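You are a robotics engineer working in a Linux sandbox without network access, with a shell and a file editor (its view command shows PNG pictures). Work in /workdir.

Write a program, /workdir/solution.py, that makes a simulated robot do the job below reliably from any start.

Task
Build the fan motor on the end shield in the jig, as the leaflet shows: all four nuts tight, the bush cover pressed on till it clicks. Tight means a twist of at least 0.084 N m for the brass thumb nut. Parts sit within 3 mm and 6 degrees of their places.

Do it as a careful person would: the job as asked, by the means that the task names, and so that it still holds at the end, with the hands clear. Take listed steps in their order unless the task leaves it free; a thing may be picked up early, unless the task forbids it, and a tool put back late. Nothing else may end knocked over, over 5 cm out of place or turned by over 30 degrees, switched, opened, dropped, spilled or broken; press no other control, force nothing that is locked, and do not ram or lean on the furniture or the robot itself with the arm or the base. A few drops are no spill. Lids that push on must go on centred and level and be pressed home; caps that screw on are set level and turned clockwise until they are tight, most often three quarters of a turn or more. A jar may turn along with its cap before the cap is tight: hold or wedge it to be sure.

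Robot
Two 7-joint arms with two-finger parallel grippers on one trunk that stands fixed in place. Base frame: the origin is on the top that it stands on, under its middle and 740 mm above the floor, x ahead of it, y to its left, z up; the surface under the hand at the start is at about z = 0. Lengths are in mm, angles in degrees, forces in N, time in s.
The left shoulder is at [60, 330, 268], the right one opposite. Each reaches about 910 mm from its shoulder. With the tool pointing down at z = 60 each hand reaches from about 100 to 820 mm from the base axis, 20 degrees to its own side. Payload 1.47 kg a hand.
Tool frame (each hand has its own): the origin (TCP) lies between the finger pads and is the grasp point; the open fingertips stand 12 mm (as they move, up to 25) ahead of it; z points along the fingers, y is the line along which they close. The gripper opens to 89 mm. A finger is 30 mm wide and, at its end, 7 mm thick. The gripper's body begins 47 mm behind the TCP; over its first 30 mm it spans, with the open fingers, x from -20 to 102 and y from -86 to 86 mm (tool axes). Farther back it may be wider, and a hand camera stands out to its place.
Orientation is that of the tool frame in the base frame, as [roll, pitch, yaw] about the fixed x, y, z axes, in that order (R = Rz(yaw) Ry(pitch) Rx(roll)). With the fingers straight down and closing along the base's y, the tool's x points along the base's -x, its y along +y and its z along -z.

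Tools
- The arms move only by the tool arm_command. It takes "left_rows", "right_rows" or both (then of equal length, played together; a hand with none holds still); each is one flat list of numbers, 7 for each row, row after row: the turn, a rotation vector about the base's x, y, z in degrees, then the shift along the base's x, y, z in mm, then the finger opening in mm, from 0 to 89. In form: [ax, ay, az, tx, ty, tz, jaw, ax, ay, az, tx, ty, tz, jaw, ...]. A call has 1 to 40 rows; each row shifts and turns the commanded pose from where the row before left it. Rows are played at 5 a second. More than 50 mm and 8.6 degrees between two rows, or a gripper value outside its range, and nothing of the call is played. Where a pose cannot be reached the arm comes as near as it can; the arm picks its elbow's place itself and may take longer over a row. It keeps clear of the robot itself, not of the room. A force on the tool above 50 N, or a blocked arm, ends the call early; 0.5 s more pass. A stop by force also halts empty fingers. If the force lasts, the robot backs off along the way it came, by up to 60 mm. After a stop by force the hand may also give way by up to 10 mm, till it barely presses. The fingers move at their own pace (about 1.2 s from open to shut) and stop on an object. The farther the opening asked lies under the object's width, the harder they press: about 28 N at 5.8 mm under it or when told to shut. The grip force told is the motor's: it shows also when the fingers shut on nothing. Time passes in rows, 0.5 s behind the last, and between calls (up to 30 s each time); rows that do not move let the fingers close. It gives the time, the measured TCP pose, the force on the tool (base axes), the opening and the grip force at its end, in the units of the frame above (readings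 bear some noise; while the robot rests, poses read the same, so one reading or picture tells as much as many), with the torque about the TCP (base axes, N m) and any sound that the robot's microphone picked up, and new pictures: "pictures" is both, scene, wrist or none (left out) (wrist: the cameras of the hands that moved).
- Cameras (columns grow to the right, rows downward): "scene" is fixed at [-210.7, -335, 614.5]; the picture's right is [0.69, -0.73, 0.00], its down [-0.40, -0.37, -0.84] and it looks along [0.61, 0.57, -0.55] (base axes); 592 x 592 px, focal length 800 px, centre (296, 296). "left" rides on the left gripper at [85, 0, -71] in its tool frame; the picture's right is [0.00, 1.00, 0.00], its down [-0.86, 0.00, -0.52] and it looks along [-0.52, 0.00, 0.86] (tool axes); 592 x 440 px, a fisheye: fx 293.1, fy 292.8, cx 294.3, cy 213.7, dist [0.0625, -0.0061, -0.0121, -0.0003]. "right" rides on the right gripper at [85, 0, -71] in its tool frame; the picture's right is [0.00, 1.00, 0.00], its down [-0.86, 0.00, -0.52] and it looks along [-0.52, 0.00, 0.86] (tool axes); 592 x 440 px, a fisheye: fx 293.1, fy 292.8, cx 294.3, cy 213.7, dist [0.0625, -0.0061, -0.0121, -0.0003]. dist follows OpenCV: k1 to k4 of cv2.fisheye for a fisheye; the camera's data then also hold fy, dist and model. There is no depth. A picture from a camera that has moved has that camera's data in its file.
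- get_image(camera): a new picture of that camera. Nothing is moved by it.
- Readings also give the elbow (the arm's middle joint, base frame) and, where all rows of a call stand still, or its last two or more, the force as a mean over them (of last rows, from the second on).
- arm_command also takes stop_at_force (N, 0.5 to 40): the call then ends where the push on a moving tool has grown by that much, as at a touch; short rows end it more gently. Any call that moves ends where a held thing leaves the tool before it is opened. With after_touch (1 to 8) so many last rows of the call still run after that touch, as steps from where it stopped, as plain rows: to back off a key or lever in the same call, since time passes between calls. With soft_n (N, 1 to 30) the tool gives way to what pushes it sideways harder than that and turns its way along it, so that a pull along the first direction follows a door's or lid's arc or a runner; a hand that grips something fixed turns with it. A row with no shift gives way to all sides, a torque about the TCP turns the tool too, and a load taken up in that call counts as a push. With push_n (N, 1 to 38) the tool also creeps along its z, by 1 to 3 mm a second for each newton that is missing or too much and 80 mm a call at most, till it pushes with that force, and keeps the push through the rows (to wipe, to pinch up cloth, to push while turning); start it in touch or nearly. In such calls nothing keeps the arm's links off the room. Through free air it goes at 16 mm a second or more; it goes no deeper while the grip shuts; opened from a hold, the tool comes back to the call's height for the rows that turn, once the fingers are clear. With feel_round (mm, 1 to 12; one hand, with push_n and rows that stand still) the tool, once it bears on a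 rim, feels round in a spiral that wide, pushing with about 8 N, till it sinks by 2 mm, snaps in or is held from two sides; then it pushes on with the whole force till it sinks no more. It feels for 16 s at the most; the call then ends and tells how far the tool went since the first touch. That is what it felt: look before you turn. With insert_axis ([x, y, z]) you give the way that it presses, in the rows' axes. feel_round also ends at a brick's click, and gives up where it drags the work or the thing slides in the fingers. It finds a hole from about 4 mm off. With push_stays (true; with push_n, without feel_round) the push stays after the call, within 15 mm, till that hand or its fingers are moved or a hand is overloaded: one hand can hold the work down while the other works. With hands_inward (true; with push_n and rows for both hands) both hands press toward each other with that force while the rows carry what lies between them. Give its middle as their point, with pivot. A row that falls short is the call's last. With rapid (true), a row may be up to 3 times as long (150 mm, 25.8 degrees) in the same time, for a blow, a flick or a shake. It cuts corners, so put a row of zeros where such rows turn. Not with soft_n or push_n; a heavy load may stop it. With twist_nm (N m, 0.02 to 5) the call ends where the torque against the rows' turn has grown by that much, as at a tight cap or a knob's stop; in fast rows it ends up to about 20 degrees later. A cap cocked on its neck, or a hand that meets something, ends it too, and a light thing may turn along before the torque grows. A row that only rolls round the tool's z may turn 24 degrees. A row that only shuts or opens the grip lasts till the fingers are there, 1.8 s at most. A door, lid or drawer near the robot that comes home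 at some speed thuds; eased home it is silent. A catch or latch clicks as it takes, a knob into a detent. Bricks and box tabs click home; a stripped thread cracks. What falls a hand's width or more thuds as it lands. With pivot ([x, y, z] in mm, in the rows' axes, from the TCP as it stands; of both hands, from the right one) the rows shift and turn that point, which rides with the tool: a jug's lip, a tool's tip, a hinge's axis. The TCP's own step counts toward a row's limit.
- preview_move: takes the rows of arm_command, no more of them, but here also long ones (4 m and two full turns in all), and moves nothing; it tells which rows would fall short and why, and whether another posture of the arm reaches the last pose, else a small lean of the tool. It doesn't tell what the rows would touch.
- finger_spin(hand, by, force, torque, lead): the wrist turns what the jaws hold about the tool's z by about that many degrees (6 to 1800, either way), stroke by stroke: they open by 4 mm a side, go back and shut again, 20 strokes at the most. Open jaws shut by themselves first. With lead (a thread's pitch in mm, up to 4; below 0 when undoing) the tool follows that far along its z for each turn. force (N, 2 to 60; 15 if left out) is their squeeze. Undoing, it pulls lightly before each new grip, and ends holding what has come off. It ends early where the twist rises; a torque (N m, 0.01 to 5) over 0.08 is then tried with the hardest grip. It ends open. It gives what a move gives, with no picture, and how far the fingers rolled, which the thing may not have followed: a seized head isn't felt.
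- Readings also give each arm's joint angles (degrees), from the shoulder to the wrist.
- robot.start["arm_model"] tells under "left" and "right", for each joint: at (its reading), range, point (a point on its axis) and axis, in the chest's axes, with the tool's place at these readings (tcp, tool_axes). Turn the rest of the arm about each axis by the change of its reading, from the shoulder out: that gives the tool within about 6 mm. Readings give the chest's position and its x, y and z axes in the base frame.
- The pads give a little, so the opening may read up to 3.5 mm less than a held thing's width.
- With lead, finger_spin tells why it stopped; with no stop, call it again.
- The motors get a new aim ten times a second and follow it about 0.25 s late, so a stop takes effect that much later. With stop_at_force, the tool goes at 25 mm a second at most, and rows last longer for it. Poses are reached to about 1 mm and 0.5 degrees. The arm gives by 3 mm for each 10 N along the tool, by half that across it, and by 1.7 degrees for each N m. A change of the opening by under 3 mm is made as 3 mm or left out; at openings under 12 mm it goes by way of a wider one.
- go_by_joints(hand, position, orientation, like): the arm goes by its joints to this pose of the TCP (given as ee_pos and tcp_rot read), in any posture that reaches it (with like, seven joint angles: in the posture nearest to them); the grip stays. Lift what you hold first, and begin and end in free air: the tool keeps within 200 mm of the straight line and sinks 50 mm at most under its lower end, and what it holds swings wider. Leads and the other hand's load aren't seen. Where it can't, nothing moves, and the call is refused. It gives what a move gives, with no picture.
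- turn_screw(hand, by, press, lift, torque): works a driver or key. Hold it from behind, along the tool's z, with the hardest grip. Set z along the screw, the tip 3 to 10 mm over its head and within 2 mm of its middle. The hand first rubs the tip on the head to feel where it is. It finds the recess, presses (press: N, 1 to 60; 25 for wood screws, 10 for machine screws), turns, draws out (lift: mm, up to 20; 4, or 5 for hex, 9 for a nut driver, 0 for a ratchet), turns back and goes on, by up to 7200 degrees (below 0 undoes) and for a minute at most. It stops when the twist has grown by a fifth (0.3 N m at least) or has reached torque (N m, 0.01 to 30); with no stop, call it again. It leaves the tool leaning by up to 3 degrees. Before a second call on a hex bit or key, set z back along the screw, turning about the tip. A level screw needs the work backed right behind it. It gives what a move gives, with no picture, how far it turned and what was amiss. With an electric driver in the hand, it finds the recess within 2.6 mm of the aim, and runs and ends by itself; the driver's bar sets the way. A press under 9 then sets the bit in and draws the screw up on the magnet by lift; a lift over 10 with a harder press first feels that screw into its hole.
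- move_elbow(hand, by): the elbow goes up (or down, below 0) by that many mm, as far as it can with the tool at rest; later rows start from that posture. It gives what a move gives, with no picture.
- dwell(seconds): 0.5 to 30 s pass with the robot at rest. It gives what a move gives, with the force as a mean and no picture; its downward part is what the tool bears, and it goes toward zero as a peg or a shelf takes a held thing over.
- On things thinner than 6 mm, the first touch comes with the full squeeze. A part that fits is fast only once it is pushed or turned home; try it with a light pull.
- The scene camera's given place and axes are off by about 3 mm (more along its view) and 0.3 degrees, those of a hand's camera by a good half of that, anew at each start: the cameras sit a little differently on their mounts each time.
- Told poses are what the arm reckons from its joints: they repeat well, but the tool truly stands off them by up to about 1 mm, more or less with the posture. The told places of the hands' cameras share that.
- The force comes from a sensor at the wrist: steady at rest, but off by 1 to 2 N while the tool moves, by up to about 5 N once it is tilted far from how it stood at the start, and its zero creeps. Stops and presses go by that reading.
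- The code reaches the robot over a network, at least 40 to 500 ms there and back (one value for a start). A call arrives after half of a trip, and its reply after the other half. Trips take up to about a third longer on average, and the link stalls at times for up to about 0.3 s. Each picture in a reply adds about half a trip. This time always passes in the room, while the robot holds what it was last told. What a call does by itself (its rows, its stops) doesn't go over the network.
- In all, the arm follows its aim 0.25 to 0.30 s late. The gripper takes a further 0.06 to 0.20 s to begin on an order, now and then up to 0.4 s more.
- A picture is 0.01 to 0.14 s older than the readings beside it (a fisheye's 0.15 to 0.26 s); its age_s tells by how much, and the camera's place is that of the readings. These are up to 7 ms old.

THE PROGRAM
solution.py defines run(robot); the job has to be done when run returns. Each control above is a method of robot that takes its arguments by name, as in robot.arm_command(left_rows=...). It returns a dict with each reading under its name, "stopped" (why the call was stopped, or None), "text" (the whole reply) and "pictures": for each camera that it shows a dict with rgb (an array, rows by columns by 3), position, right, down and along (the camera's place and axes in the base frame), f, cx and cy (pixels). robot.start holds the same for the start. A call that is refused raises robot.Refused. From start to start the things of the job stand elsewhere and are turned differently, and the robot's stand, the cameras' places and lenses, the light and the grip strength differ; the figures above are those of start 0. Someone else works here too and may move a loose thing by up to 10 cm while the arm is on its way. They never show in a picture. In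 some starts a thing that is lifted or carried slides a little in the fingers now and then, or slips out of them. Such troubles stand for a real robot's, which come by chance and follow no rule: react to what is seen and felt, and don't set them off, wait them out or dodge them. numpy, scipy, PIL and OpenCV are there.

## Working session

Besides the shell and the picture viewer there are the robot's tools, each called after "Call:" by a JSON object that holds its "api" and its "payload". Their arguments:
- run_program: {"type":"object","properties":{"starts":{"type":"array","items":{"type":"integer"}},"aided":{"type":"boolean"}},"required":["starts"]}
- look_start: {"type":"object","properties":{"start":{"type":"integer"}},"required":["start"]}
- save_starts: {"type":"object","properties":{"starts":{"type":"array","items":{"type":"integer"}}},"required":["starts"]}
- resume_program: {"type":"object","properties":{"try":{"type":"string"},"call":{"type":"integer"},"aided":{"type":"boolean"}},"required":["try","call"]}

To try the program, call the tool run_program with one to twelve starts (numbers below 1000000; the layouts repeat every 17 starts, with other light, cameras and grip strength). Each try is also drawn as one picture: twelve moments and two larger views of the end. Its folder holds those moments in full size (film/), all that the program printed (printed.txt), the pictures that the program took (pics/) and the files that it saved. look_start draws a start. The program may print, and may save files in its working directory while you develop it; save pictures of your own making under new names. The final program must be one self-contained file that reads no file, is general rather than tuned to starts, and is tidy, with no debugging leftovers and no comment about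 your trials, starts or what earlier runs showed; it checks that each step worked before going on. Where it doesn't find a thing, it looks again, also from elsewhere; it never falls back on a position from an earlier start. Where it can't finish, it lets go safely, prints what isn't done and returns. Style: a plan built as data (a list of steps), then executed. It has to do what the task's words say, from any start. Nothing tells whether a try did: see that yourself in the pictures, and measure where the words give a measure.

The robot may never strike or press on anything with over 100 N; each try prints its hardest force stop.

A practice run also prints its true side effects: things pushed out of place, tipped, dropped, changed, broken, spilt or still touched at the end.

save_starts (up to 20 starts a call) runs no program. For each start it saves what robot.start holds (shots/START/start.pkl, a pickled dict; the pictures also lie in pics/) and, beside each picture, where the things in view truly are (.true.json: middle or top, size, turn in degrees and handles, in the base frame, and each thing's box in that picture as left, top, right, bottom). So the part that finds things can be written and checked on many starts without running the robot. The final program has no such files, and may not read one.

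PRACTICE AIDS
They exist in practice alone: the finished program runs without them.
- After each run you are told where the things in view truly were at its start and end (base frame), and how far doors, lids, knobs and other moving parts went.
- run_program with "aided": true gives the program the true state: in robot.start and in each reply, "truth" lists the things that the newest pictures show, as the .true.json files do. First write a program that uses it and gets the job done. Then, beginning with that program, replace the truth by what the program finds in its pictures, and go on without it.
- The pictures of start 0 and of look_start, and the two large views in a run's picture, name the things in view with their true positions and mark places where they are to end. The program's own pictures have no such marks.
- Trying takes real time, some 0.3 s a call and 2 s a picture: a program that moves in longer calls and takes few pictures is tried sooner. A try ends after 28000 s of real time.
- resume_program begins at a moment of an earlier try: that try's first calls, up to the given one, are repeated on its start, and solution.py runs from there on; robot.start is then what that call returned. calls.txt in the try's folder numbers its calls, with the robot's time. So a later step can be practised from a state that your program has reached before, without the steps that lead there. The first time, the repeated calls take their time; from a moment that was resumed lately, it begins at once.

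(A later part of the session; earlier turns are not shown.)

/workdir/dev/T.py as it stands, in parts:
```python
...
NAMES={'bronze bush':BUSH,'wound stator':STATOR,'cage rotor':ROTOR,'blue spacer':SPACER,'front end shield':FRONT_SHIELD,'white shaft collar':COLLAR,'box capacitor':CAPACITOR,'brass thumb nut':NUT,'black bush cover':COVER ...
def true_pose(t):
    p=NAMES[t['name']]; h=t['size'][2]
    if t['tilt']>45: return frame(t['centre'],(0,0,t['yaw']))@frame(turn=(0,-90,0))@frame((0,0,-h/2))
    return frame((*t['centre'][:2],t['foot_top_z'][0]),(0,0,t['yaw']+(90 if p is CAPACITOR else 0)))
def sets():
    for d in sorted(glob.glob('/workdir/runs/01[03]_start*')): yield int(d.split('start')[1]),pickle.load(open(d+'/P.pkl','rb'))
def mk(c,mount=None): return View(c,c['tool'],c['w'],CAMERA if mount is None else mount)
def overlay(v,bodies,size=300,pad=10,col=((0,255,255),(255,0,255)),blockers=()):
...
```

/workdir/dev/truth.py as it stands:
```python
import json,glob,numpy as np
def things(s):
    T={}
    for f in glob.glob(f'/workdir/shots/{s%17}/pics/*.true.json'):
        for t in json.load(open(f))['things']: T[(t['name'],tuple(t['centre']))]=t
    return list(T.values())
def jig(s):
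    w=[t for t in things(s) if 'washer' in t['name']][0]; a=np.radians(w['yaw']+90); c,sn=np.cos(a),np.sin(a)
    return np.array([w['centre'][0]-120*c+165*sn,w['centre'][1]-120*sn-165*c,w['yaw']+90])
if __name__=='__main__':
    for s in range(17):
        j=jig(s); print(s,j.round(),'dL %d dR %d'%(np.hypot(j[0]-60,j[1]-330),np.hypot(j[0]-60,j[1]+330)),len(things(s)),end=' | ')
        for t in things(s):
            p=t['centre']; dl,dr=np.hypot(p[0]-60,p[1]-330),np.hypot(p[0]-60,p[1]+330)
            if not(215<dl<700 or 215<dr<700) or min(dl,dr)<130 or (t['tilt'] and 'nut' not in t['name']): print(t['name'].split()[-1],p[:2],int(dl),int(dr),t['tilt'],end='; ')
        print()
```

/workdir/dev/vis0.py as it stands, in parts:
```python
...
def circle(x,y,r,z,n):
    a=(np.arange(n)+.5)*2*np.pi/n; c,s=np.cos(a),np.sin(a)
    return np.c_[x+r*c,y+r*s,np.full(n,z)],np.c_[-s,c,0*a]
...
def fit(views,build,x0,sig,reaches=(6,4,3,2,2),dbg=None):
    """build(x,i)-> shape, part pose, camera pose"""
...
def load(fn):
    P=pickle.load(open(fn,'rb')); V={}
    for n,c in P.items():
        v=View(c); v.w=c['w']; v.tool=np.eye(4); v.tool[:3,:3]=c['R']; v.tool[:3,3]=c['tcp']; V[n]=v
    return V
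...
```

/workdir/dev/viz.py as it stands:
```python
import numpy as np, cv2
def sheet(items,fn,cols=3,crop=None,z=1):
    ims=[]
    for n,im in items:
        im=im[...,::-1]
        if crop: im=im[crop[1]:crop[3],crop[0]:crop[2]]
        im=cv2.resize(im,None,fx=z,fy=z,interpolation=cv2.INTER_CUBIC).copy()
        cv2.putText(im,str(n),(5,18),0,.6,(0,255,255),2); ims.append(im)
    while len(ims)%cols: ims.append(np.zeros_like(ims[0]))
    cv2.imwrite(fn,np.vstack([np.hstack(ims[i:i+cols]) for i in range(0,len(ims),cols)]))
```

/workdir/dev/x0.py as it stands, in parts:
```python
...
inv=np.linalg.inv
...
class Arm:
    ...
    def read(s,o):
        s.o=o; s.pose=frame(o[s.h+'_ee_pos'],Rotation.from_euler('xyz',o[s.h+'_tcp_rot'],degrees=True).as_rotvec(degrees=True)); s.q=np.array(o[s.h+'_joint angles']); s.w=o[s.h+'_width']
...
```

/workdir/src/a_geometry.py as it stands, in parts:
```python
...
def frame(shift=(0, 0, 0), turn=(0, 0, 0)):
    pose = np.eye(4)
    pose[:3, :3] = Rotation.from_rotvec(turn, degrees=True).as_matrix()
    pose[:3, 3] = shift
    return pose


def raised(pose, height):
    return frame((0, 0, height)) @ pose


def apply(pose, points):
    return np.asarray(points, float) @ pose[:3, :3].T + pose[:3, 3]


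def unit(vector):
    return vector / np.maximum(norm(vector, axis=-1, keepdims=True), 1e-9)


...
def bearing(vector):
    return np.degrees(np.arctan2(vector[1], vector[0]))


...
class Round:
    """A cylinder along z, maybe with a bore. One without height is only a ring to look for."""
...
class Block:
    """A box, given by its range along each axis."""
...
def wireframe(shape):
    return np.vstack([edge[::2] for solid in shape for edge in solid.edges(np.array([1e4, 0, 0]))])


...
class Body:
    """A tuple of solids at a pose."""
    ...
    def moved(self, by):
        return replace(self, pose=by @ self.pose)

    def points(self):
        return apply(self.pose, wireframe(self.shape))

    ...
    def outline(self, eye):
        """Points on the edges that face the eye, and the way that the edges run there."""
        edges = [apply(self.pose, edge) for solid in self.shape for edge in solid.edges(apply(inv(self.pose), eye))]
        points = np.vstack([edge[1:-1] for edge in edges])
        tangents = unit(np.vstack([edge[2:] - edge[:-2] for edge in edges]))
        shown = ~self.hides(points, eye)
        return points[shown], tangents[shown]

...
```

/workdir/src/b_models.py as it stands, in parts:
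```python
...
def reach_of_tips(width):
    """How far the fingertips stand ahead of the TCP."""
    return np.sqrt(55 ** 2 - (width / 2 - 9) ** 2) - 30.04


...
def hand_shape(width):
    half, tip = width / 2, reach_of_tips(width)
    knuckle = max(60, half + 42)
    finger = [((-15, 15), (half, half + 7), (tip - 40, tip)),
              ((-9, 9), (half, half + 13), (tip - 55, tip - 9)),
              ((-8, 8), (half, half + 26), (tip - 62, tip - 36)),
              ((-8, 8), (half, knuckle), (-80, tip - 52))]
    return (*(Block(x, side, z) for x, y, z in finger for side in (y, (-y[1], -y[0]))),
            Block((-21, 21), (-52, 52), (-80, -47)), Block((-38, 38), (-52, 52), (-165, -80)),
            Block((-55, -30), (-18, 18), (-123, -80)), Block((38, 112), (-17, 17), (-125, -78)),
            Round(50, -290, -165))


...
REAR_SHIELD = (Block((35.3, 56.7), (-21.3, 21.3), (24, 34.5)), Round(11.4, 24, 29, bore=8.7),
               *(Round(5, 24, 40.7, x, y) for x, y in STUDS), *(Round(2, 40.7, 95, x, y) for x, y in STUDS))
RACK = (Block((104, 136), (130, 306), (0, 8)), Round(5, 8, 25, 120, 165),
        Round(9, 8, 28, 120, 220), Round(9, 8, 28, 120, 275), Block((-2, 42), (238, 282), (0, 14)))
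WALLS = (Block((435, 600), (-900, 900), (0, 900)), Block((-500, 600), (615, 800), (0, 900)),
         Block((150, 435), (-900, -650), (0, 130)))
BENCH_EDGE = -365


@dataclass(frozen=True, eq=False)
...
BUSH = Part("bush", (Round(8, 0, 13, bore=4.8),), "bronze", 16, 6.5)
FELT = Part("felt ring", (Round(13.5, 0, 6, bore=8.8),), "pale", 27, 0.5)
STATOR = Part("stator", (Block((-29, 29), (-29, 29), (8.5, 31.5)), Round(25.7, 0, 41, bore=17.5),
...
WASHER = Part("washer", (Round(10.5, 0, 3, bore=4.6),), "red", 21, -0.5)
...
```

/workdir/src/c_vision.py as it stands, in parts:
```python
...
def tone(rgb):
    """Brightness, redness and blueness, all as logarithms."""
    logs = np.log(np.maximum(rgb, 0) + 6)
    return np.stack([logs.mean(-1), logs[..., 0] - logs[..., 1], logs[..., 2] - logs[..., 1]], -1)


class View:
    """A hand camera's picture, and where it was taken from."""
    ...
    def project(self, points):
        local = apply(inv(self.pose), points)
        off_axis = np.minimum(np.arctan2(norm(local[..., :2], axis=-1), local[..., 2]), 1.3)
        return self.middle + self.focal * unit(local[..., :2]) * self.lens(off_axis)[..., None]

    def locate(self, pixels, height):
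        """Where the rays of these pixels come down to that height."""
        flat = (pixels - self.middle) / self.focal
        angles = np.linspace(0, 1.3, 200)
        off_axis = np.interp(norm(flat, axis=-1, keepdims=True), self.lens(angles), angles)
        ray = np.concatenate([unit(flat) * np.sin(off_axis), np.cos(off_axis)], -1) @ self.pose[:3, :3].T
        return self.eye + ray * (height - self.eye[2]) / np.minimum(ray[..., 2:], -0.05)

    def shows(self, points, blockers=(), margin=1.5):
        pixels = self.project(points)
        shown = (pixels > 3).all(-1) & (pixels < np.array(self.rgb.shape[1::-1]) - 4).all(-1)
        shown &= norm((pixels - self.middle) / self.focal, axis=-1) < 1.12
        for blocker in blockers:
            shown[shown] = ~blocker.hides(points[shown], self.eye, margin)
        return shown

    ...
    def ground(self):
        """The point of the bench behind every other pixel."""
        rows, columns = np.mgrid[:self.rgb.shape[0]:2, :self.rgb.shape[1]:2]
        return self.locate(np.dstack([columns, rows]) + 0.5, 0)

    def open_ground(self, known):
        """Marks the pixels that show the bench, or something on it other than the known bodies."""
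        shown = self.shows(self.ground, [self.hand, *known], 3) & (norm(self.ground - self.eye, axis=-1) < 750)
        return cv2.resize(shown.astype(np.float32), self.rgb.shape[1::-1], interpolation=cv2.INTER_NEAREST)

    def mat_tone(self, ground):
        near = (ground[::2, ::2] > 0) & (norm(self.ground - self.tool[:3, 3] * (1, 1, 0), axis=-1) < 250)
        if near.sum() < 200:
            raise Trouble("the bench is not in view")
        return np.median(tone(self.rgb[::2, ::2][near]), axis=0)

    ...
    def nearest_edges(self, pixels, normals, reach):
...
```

View /workdir/dev/a.png

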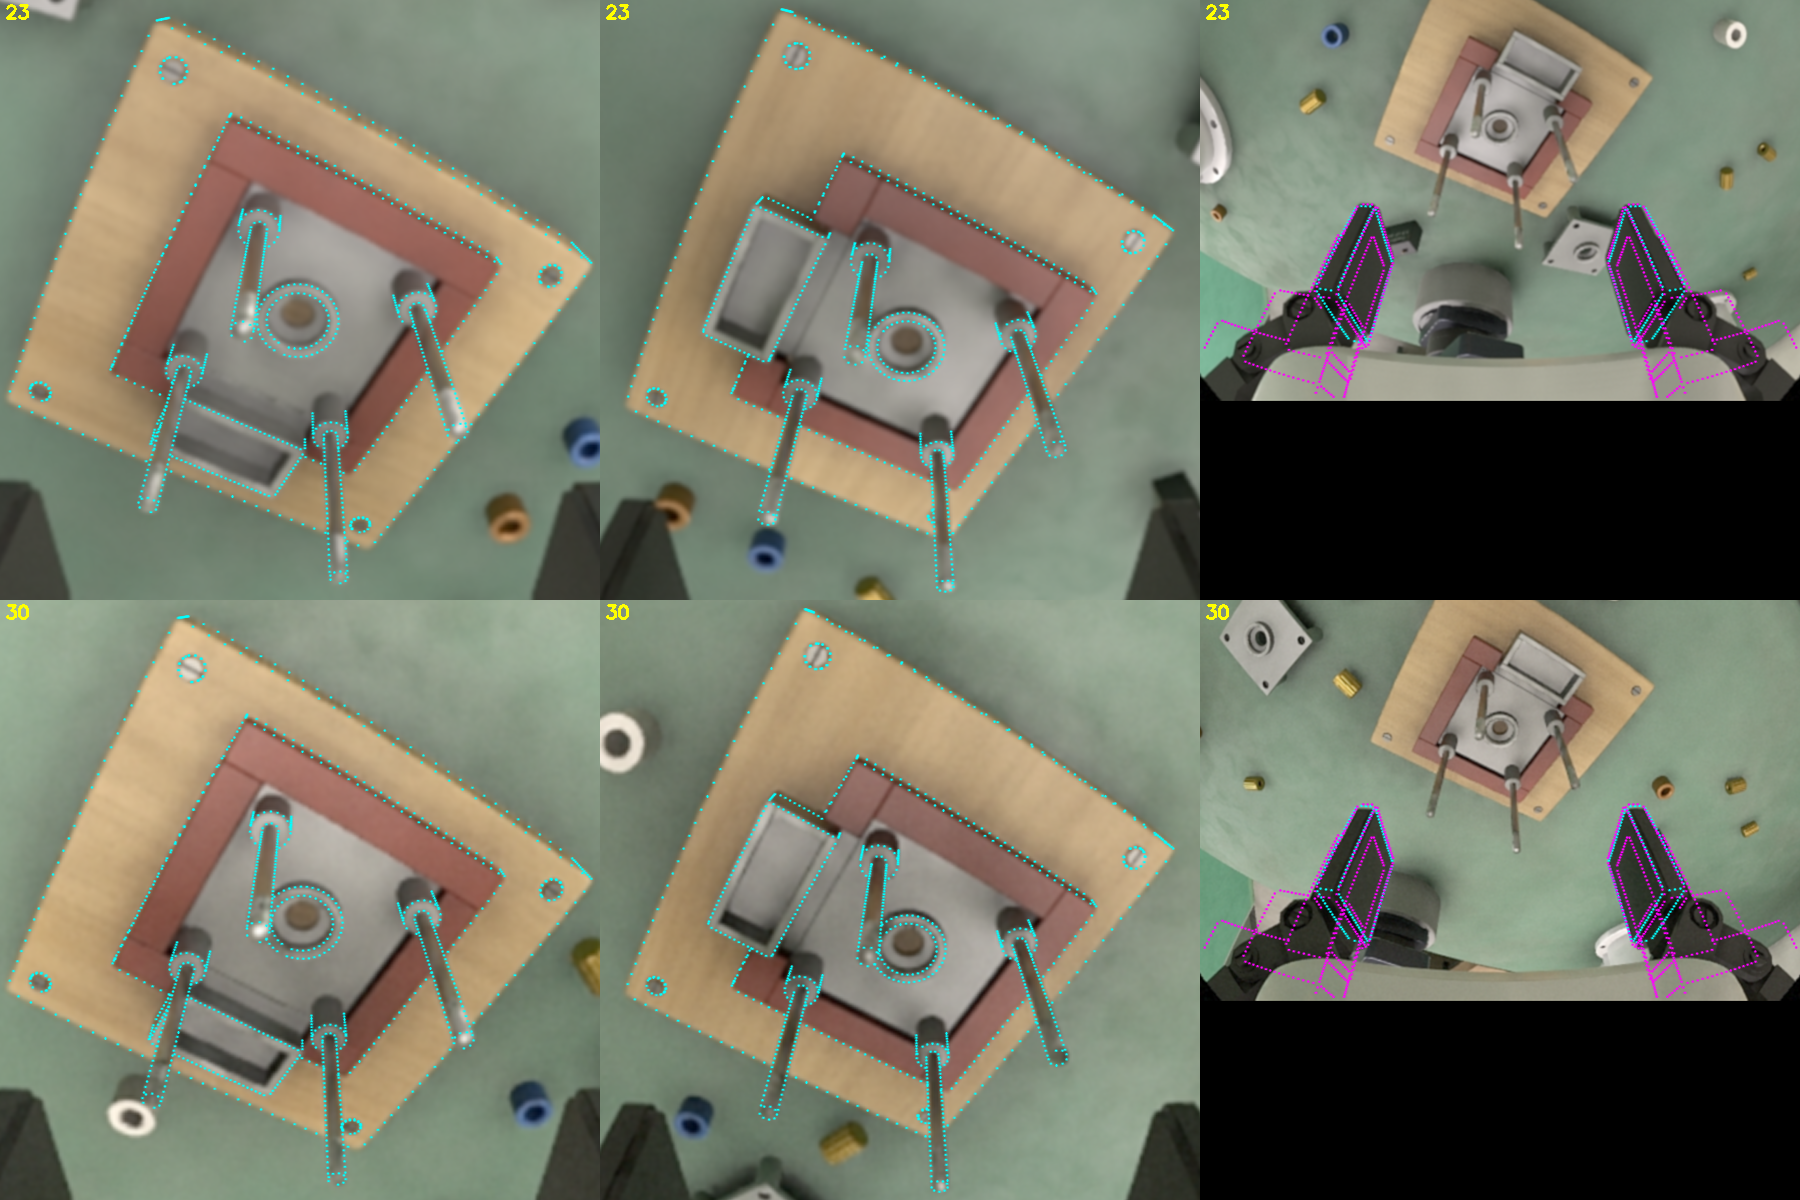

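```bash
cd /workdir && python - <<'E'
p='/workdir/src/b_models.py'; s=open(p).read()
s=s.replace("((-8, 8), (half, half + 26), (tip - 62, tip - 36)),","((-11, 11), (half, half + 26), (tip - 62, tip - 34)),").replace("((-8, 8), (half, knuckle), (-80, tip - 52))]","((-11, 11), (half, knuckle), (-80, tip - 50))]")
s=s.replace('''JIG = (''','''def pad_shape(width):
    """The finger pads as the camera sees them."""
    half, tip = width / 2 + 0.15, reach_of_tips(width)
    return tuple(Block((-15.15, 15.35), y, (tip - 38, tip - 1.9)) for y in ((half, half + 7), (-half - 7, -half)))


ROBOT = (*(solid for y in (-330, 330) for solid in (Round(64, 0, 16, 60, y), Round(50, 0, 200, 60, y),
                                                    Round(62, 200, 340, 60, y),
                                                    Block((-30, 20), (y - 22, y + 22), (20, 75)))),
         Round(48, 0, 85), Block((-110, 73), (-27, 27), (85, 110)),
         *(Round(32, 110 + 50 * rung, 160 + 50 * rung, -10 - 15 * rung) for rung in range(10)))
JIG = (''')
s=s.replace('''BENCH_EDGE = -365
''','''BENCH_EDGE = -365
LEAFLET = tuple(Block((11 * rung - 3, 196), (-211, 211), (20 * rung, 20 * rung + 20)) for rung in range(14))
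''')
open(p,'w').write(s)
E
cat >> src/c_vision.py <<'E'


class Search:
    """What a picture shows on the bench besides the known bodies."""

    def __init__(self, view, known):
        self.view = view
        self.ground = view.open_ground(known)
        self.mat = view.mat_tone(self.ground)
        bright, red, blue = np.moveaxis(tone(cv2.GaussianBlur(view.rgb, (0, 0), 0.6)) - self.mat, -1, 0)
        other = (np.hypot(red, blue) > 0.125) | (bright < -0.85) | (bright > 0.55)
        other = cv2.morphologyEx((other * self.ground).astype(np.uint8), cv2.MORPH_CLOSE, np.ones((2, 2)))
        outlines = cv2.findContours(other, cv2.RETR_EXTERNAL, cv2.CHAIN_APPROX_NONE)[0]
        self.things = cv2.drawContours(other, outlines, -1, 1, cv2.FILLED) * self.ground

    def blobs(self):
        """The middle and the half width, in pixels, of each thick spot."""
        depth = cv2.GaussianBlur(cv2.distanceTransform(self.things.astype(np.uint8), cv2.DIST_L2, 5), (0, 0), 1)
        while depth.max() > 1.6:
            row, column = np.unravel_index(depth.argmax(), depth.shape)
            yield np.array([column, row]), depth[row, column]
            cv2.circle(depth, (int(column), int(row)), int(1.4 * depth[row, column] + 2), 0, cv2.FILLED)

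    def match(self, body, slack):
        """Slides a body's silhouette by up to slack pixels. Returns how well it covers a thing and
        nothing round it, the body at that place, and the tone of what it covers."""
        hulls = [self.view.project(apply(body.pose, wireframe((solid,)))) for solid in body.shape]
        corner = np.floor(np.vstack(hulls).min(0)).astype(int) - 6
        size = np.ceil(np.vstack(hulls).max(0)).astype(int) + 7 - corner
        inside = np.zeros(size[::-1], np.float32)
        for hull in hulls:
            cv2.fillConvexPoly(inside, cv2.convexHull(np.rint(hull - corner).astype(np.int32)), 1)
        halo = cv2.dilate(inside, np.ones((9, 9))) - cv2.dilate(inside, np.ones((3, 3)))

        def cut(image, start, extent):
            move = np.c_[np.eye(2), -start]
            return cv2.warpAffine(image, move, tuple(map(int, extent)), flags=cv2.INTER_NEAREST)

        (covered, spilt), (seen, seen_round) = (
            [cv2.matchTemplate(cut(image, corner - slack, size + 2 * slack), mask, cv2.TM_CCORR) / mask.sum()
             for mask in (inside, halo)] for image in (self.things, self.ground))
        scores = covered / np.sqrt(np.maximum(seen, 0.3)) - spilt / np.maximum(seen_round, 0.3)
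        shift = np.array(np.unravel_index(scores.argmax(), scores.shape)[::-1]) - slack
        weight = inside * cut(self.things, corner + shift, size) + 1e-6
        colour = np.tensordot(weight, cut(self.view.rgb, corner + shift, size), 2) / weight.sum()
        middle = body.middle
        place = self.view.locate(self.view.project(middle) + shift, middle[2])
        return scores.max(), body.moved(frame(place - middle)), tone(colour) - self.mat
E
cat >> dev/T.py <<'E'
def leaflet_true(s):
    for _,P in sets():
        if _%17!=s%17: continue
        for n,c in P.items():
            if n[0] in 'lrc':
                for t in c['truth']:
                    if 'leaflet' in t['name']: return frame((*t['centre'][:2],0),(0,0,t['yaw']+90))@frame((-96.5,0,0))
def known_true(s,P):
    J=P['J']; K=[Body(ROBOT,np.eye(4)),Body(JIG+REAR_SHIELD+RACK+WALLS+(Block((-900,BENCH_EDGE),(-1200,1200),(-5,1)),),J)]
    K+=[Body(p.shape,J@frame((120,y,20))) for p,y in ((WASHER,165),(FELT,220),(FELT,275))]
    L=leaflet_true(s)
    return K+([Body(LEAFLET,L)] if L is not None else [Body(LEAFLET,J@frame((190,0,0)))])
E
cat > dev/t3.py <<'E'
exec(open('/workdir/dev/T.py').read())
R={}; its=[]
for s,P in sets():
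    K=known_true(s,P); L=leaflet_true(s); print(s,None if L is None else ((inv(P['J'])@L)[:2,3],round(bearing((inv(P['J'])@L)[:,0]))),end='; ')
    for n,c in P.items():
        if n[0] not in 'lrc' or (n[0]=='c' and int(n[1:])%2): continue
        v=mk(c); S=Search(v,K)
        if (s,n) in ((23,'l-15'),(25,'l-15'),(31,'l-60'),(28,'c4'),(30,'r60'),(32,'l35')):
            im=v.rgb*(.35+.65*S.ground[...,None]); im[...,0]+=120*S.things; its.append((f'{s}{n}',np.clip(im,0,255).astype(np.uint8)))
        for t in c['truth']:
            if t['name'] not in NAMES or 'felt' in t['name'] or 'washer' in t['name']: continue
            p=NAMES[t['name']]; b=Body(p.shape,true_pose(t))
            if v.shows(b.points(),[v.hand,*K]).mean()<.85 or norm(b.middle-v.eye)>520: continue
            q,m,col=S.match(b,6 if n[0]=='c' else 3); R.setdefault(p.name,[]).append([q,*col,norm(m.middle-b.middle),n[0]=='c'])
print()
for k,r in R.items():
    r=np.array(r); print(f'{k:13s}',len(r),'score',np.percentile(r[:,0],[2,10,50]),'lum',np.percentile(r[:,1],[2,50,98]),'red',np.percentile(r[:,2],[2,50,98]),'blue',np.percentile(r[:,3],[2,50,98]),'err',np.percentile(r[:,4],[50,98]))
sheet(its,'/workdir/dev/a.png')
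E
time python dev/t3.py
```

```text
17 None; 18 None; 19 None; 20 None; 21 (array([177.47, -36.34]), -6); 22 None; 23 (array([204.5,  94. ]), 0); 24 (array([215.74,  58.73]), -4); 25 None; 26 None; 27 None; 28 None; 29 None; 30 None; 31 None; 32 None; 33 None; 38 (array([176.76, -35.63]), -6); 
rotor         60 score [-0.04 -0.04  0.44] lum [-0.7  -0.02  0.37] red [0.07 0.15 0.18] blue [0.03 0.12 0.16] err [ 4.71 13.56]
spacer        93 score [0.75 0.88 0.97] lum [-0.85 -0.35  0.04] red [-0.17 -0.08  0.05] blue [0.29 0.37 0.5 ] err [2.45 6.66]
front shield  86 score [0.5  0.6  0.87] lum [-0.11  0.36  0.63] red [0.16 0.19 0.2 ] blue [0.09 0.13 0.15] err [2.85 9.53]
collar        105 score [0.61 0.74 0.89] lum [0.07 0.43 0.62] red [0.15 0.19 0.21] blue [0.05 0.08 0.13] err [2.71 7.87]
nut           398 score [0.66 0.87 0.96] lum [-0.62 -0.12  0.2 ] red [0.21 0.29 0.36] blue [-0.61 -0.41 -0.2 ] err [2.45 7.77]
cover         80 score [0.66 0.77 0.84] lum [-1.14 -0.52  0.  ] red [0.11 0.17 0.19] blue [0.06 0.12 0.15] err [2.67 5.29]
bush          192 score [0.62 0.78 0.95] lum [-1.01 -0.38  0.06] red [0.29 0.4  0.48] blue [-0.44 -0.25 -0.16] err [2.61 8.58]
capacitor     99 score [0.56 0.59 0.73] lum [-1.22 -0.6   0.04] red [0.06 0.16 0.2 ] blue [0.01 0.08 0.13] err [2.88 8.86]
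stator        63 score [0.63 0.8  0.91] lum [-0.84 -0.48 -0.07] red [0.35 0.41 0.5 ] blue [-0.11 -0.04  0.01] err [3.21 6.32]
real	1m33.987s
user	1m40.215s
sys	0m2.041s
```

View /workdir/dev/a.png

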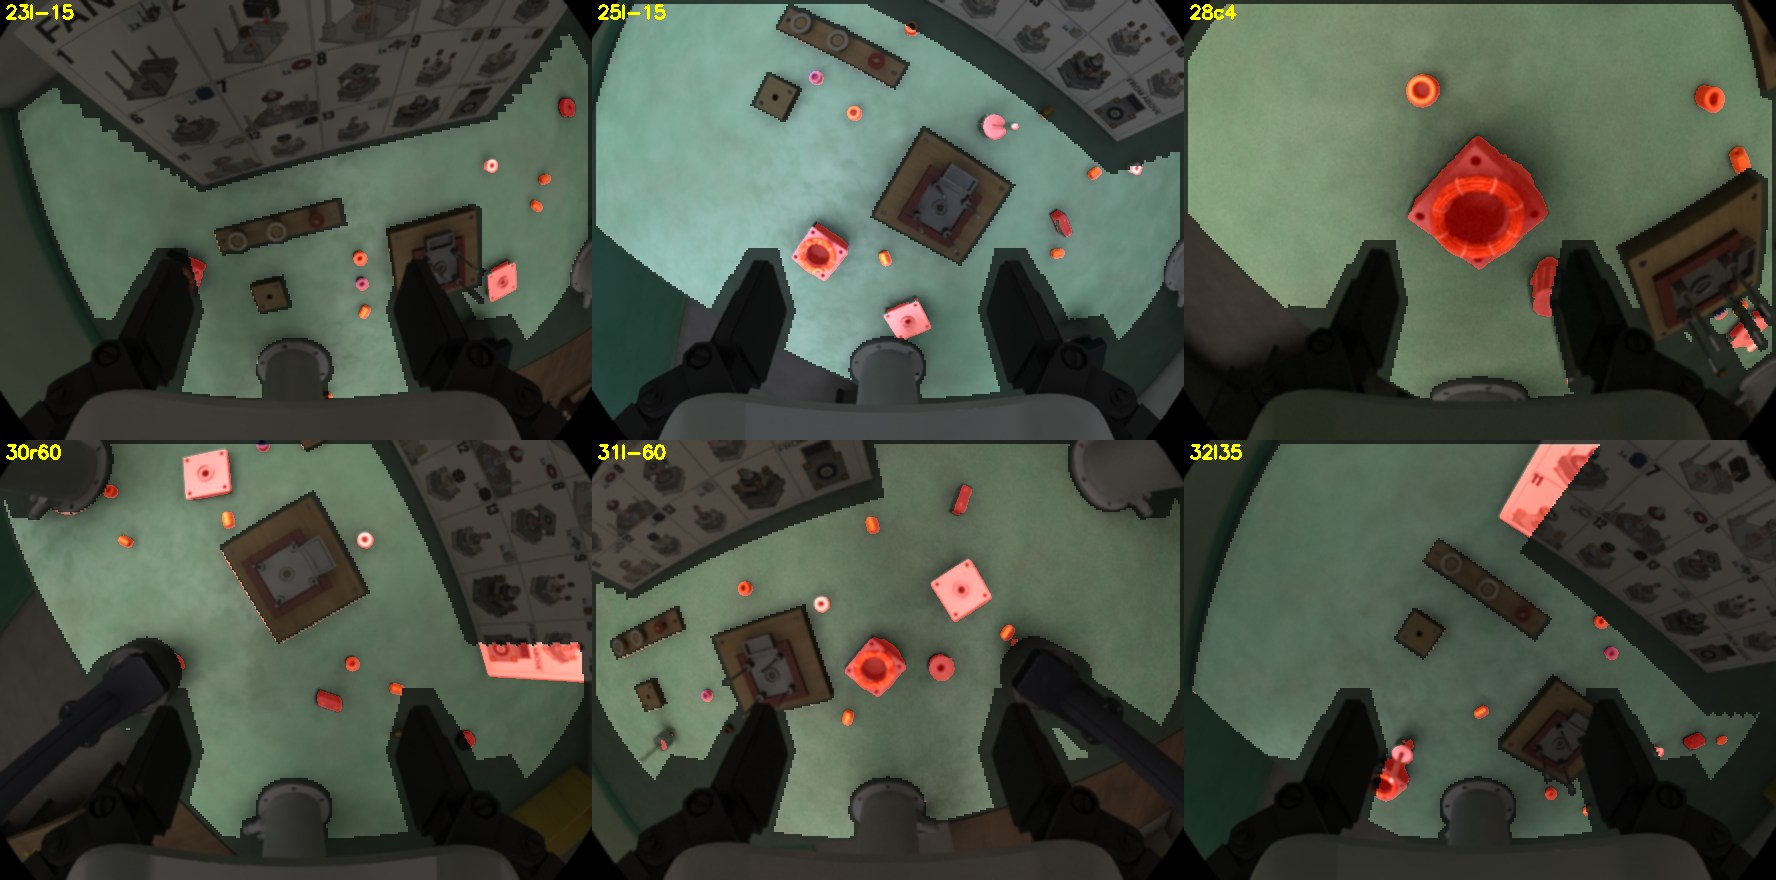

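```bash
cd /workdir && cat > dev/t4.py <<'E'
exec(open('/workdir/dev/T.py').read())
its={}; 
for s,P in sets():
    if s<23: continue
    for n,c in P.items():
        if n[0]!='c': continue
        for t in c['truth']:
            if t['name'] not in NAMES: continue
            p=NAMES[t['name']]
            if p not in (ROTOR,CAPACITOR,FRONT_SHIELD,STATOR): continue
            b=Body(p.shape,true_pose(t)); v=mk(c)
            if v.shows(b.points(),[v.hand]).mean()<.97 or norm(b.middle-v.eye)>235: continue
            k=p.name+('L' if t['tilt']>45 else '')
            if len(its.setdefault(k,[]))>=(12 if k=='rotor' else 6) or sum(x[0]==s for x in its[k])>=(3 if 'L' in k else 1+(k=='rotor')): continue
            f,q=v.fit(b,(2,2,0,0,0,2),[v.hand]); its[k].append((s,overlay(v,[f],300,6)))
L=[x for k in ('rotor','rotorL','capacitor','front shield') for x in its[k]]
sheet(L[:30],'/workdir/dev/a.png',cols=6)
E
time python dev/t4.py
```

```text
real	0m3.722s
user	0m5.643s
sys	0m0.155s
```

View /workdir/dev/a.png

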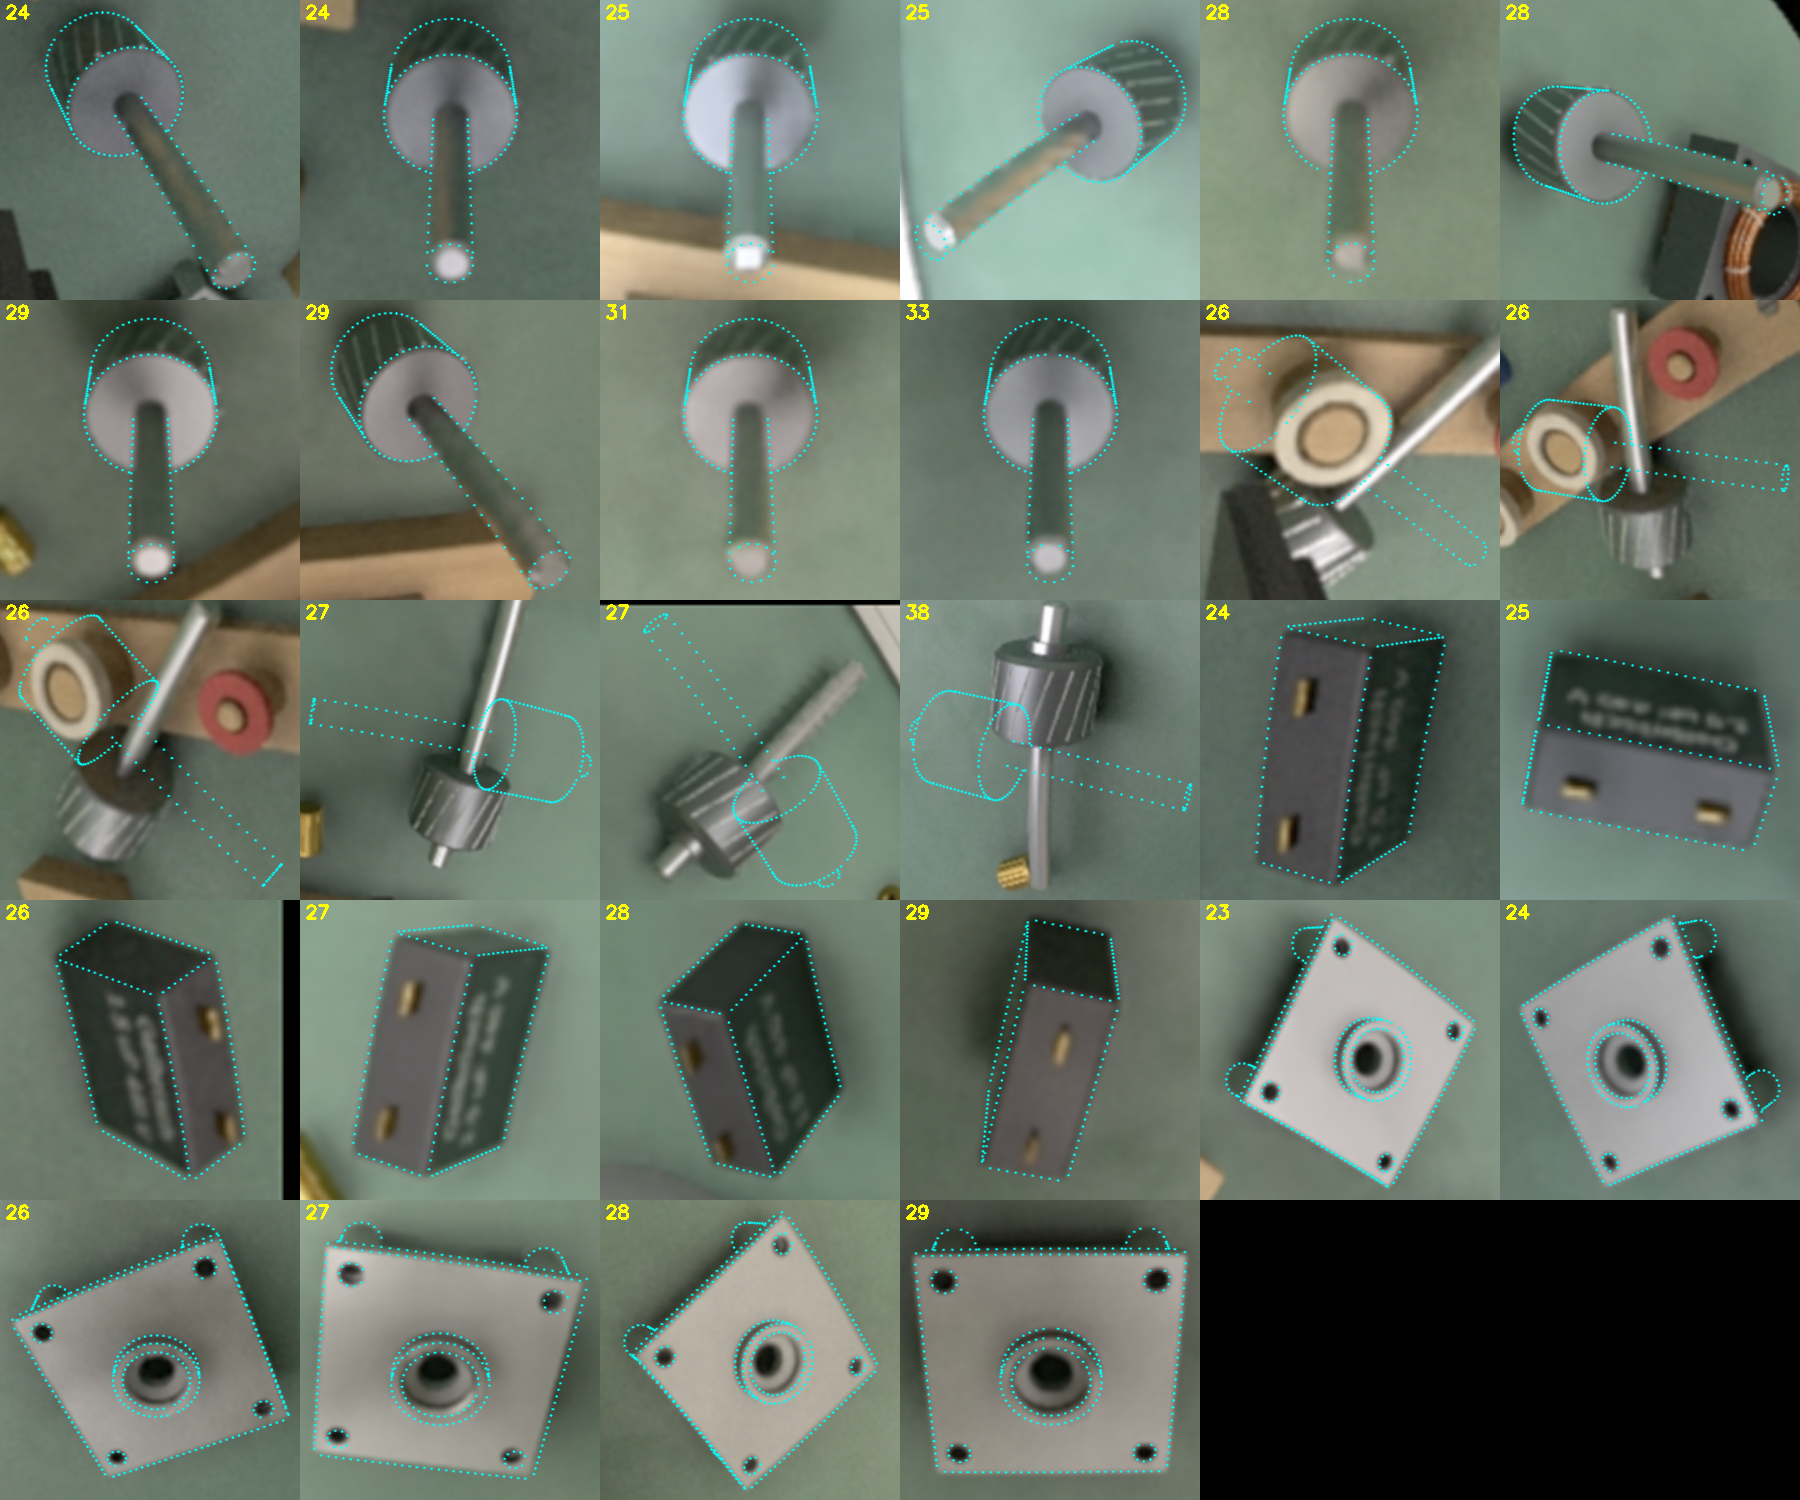

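```bash
cd /workdir && python - <<'E'
p='/workdir/dev/T.py'; s=open(p).read()
s=s.replace("frame(t['centre'],(0,0,t['yaw']))@frame(turn=(0,-90,0))","frame(t['centre'],(0,0,t['yaw']+(-90 if p is ROTOR else 0)))@frame(turn=(0,-90,0))")
s+='''
def calibrated():
    if os.path.exists('/workdir/dev/cal.pkl'): C=pickle.load(open('/workdir/dev/cal.pkl','rb'))
    else:
        C={}
        for s,P in sets():
            for h in ('left','right'):
                vs=[mk(c) for n,c in P.items() if n[0]==h[0]]
                sh=np.median([-(inv(v.tool)@v.fit(Body(pad_shape(v.width),v.tool),(1.5,1.5,1.5,0,0,0),axes=v.tool)[0].pose)[:3,3] for v in vs],0)
                M=frame(sh)@CAMERA
                cs=[mk(c,M) for n,c in P.items() if n[0]=='c' and c['hand']==h and c['of']['name']=='jig']
                z=np.mean([v.fit(Body(JIG+REAR_SHIELD,P['J']),(2,2,2,0,0,1),[v.hand])[0].pose[2,3] for v in cs]) if cs else -.5
                C[s,h]=(M,z)
        pickle.dump(C,open('/workdir/dev/cal.pkl','wb'))
    for s,P in sets():
        V={}
        for n,c in P.items():
            if n[0] in 'lrc':
                M,z=C[s,c['hand']]; V[n]=View(c,raised(c['tool'],-z),c['w'],M); V[n].truth=[t for t in c['truth'] if t['name'] in NAMES]; V[n].of=c.get('of')
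        yield s,P,V
'''
open(p,'w').write(s)
E
cat > dev/t5.py <<'E'
exec(open('/workdir/dev/T.py').read())
cv2.setNumThreads(1)
MOD={
'capacitor':(lambda d:(Block((-d[0],d[0]),(-d[1],d[1]),(0,d[2])),),[7.5,18,25.5]),
'bush':(lambda d:(Round(d[0],0,d[1],bore=d[2]),),[8,13,4.8]),
'felt ring':(lambda d:(Round(d[0],0,d[1],bore=d[2]),),[13.5,6,8.8]),
'spacer':(lambda d:(Round(d[0],0,d[1],bore=d[2]),),[7.5,12,4.9]),
'washer':(lambda d:(Round(d[0],0,d[1],bore=d[2]),),[10.5,3,4.6]),
'cover':(lambda d:(Round(d[0],0,d[1],bore=d[2]),),[17,16.5,4.9]),
'collar':(lambda d:(Round(d[0],0,d[1],bore=d[2]),),[9,16,4.9]),
'nut':(lambda d:(Round(d[0],8.5-d[1]/2,8.5+d[1]/2),),[6.5,17]),
'rotor':(lambda d:(Round(d[0],d[1],d[2]),Round(d[3],0,d[4])),[15.5,14,38,4,99]),
'stator':(lambda d:(Block((-d[0],d[0]),(-d[0],d[0]),(d[1],d[2])),Round(d[3],0,d[4],bore=d[5]),*(Round(d[6],d[2],d[2],x,y) for x,y in STUDS)),[29,8.5,31.5,25.7,41,17.5,2.65]),
'front shield':(lambda d:(Block((-d[0],d[0]),(-d[0],d[0]),(d[1],d[2])),Round(d[3],d[2],d[4],bore=d[5]),*(Round(d[7],0,d[1],x,y) for x,y in STUDS),*(Round(d[6],d[2],d[2],x,y) for x,y in STUDS)),[29,17,20.5,11.4,25,8.9,2.8,5]),
}
D={}
for s,P,V in calibrated():
    if s<23: continue
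    for n,v in V.items():
        if n[0]!='c': continue
        for t in v.truth:
            p=NAMES[t['name']]; b=Body(p.shape,true_pose(t))
            if v.shows(b.points(),[v.hand,Body(JIG,P['J'])]).mean()<.97 or norm(b.middle-v.eye)>235 or norm(v.project(b.middle)-v.middle)>150: continue
            D.setdefault(p.name,[]).append((v,b))
def quality(v,b):
    p,t=b.outline(v.eye); ok=v.shows(p,[v.hand]); p,t=p[ok],t[ok]; u=v.project(p); n=unit(v.project(p+.1*t)-u)[:,::-1]*(-1,1)
    o,w=v.nearest_edges(u,n,1.5); return np.mean(w*np.exp(-.5*(o/.45)**2))
def fitall(L,sh): return [v.fit(Body(sh,b.pose),(1.5,1.5,0,0,0,1.5),[v.hand]) for v,b in L]
def report(L,F):
    e=np.array([[(f.middle-Body(f.shape,b.pose).middle)@d for d in (unit((b.middle-v.eye)*(1,1,0)),np.cross((0,0,1),unit((b.middle-v.eye)*(1,1,0))))] for (v,b),(f,q) in zip(L,F)])
    return f'share {np.percentile([q for f,q in F],[5,50])} along,across mean {e.mean(0)} sd {e.std(0)}'
for k in sys.argv[1:]:
    mkshape,d=MOD[k]; d=np.array(d,float); L=D[k][::max(1,len(D[k])//24)][:28]
    F=fitall(L,mkshape(d)); print(k,len(L),d,report(L,F))
    for rnd in range(3):
        for i in range(len(d)):
            st=np.array([-.8,-.5,-.25,-.1,0,.1,.25,.5,.8])*(2 if rnd==0 else 1)
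            sc=[np.mean([quality(v,Body(mkshape(d+e*np.eye(len(d))[i]),f.pose)) for (v,b),(f,q) in zip(L,F)]) for e in st]; d[i]+=st[np.argmax(sc)]
        F=fitall(L,mkshape(d))
    print('   ->',d,report(L,F),flush=True)
E
python -c "
exec(open('/workdir/dev/T.py').read())
next(calibrated())
C=pickle.load(open('/workdir/dev/cal.pkl','rb')); print({k:round(z,1) for k,(M,z) in C.items() if k[0]>22})"
export OMP_NUM_THREADS=1 OPENBLAS_NUM_THREADS=1
(python dev/t5.py capacitor bush 'felt ring' spacer washer cover collar nut rotor > dev/o1.txt &  python dev/t5.py stator 'front shield' > dev/o2.txt; wait); cat dev/o1.txt dev/o2.txt
```

```text
{(23, 'left'): np.float64(-0.8), (23, 'right'): np.float64(-0.2), (24, 'left'): np.float64(0.2), (24, 'right'): np.float64(-1.3), (25, 'left'): np.float64(-1.6), (25, 'right'): np.float64(-0.9), (26, 'left'): np.float64(-1.2), (26, 'right'): np.float64(-0.1), (27, 'left'): np.float64(-1.0), (27, 'right'): np.float64(-1.3), (28, 'left'): np.float64(-1.2), (28, 'right'): np.float64(-0.7), (29, 'left'): np.float64(0.2), (29, 'right'): np.float64(0.1), (30, 'left'): np.float64(-0.2), (30, 'right'): np.float64(-0.5), (31, 'left'): np.float64(-0.9), (31, 'right'): np.float64(-1.1), (32, 'left'): np.float64(-1.4), (32, 'right'): -0.5, (33, 'left'): np.float64(-1.5), (33, 'right'): np.float64(-0.4), (38, 'left'): np.float64(0.1), (38, 'right'): np.float64(0.3)}
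capacitor 15 [ 7.5 18.  25.5] share [0.47 0.73] along,across mean [ 1.7  -0.25] sd [0.55 0.3 ]
   -> [ 7.5 17.8 25.6] share [0.5  0.73] along,across mean [ 1.65 -0.22] sd [0.51 0.36]
bush 28 [ 8.  13.   4.8] share [0.43 0.64] along,across mean [ 0.97 -0.38] sd [0.58 0.52]
   -> [ 7.6 12.7  4.8] share [0.57 0.75] along,across mean [ 0.95 -0.35] sd [0.63 0.48]
felt ring 27 [13.5  6.   8.8] share [0.7 0.8] along,across mean [ 0.61 -0.07] sd [0.44 0.5 ]
   -> [13.4  5.8  8.8] share [0.78 0.84] along,across mean [ 0.77 -0.09] sd [0.45 0.48]
spacer 24 [ 7.5 12.   4.9] share [0.58 0.76] along,across mean [ 0.76 -0.11] sd [0.47 0.44]
   -> [ 7.3 11.8  4.6] share [0.68 0.85] along,across mean [ 0.72 -0.12] sd [0.46 0.46]
washer 28 [10.5  3.   4.6] share [0.68 0.76] along,across mean [ 0.68 -0.29] sd [0.47 0.47]
   -> [10.5  3.   4.7] share [0.69 0.78] along,across mean [ 0.71 -0.29] sd [0.47 0.47]
cover 8 [17.  16.5  4.9] share [0.53 0.71] along,across mean [0.68 0.04] sd [0.56 0.2 ]
   -> [17.  16.4  5.2] share [0.62 0.73] along,across mean [ 0.8  -0.12] sd [0.55 0.3 ]
collar 21 [ 9.  16.   4.9] share [0.67 0.79] along,across mean [ 1.03 -0.13] sd [0.55 0.53]
   -> [ 9.  15.8  4.4] share [0.76 0.85] along,across mean [ 1.06 -0.13] sd [0.57 0.52]
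nut 25 [ 6.5 17. ] share [0.45 0.66] along,across mean [0.62 0.18] sd [0.53 0.71]
   -> [ 6.3 16.8] share [0.46 0.69] along,across mean [0.52 0.25] sd [0.62 0.74]
rotor 11 [15.5 14.  38.   4.  99. ] share [0.37 0.56] along,across mean [0.69 0.02] sd [0.9 0.7]
   -> [15.1  13.65 37.5   3.8  97.75] share [0.38 0.65] along,across mean [0.67 0.02] sd [0.75 0.72]
stator 9 [29.    8.5  31.5  25.7  41.   17.5   2.65] share [0.46 0.53] along,across mean [0.63 0.26] sd [0.93 0.35]
   -> [29.1   8.1  32.35 24.45 40.65 19.6   2.65] share [0.59 0.7 ] along,across mean [0.9  0.13] sd [0.28 0.42]
front shield 7 [29.  17.  20.5 11.4 25.   8.9  2.8  5. ] share [0.65 0.73] along,across mean [ 0.62 -0.01] sd [0.47 0.51]
   -> [29.   20.2  20.3  11.2  25.05  9.3   1.9   5.  ] share [0.8  0.84] along,across mean [0.68 0.  ] sd [0.46 0.5 ]
```

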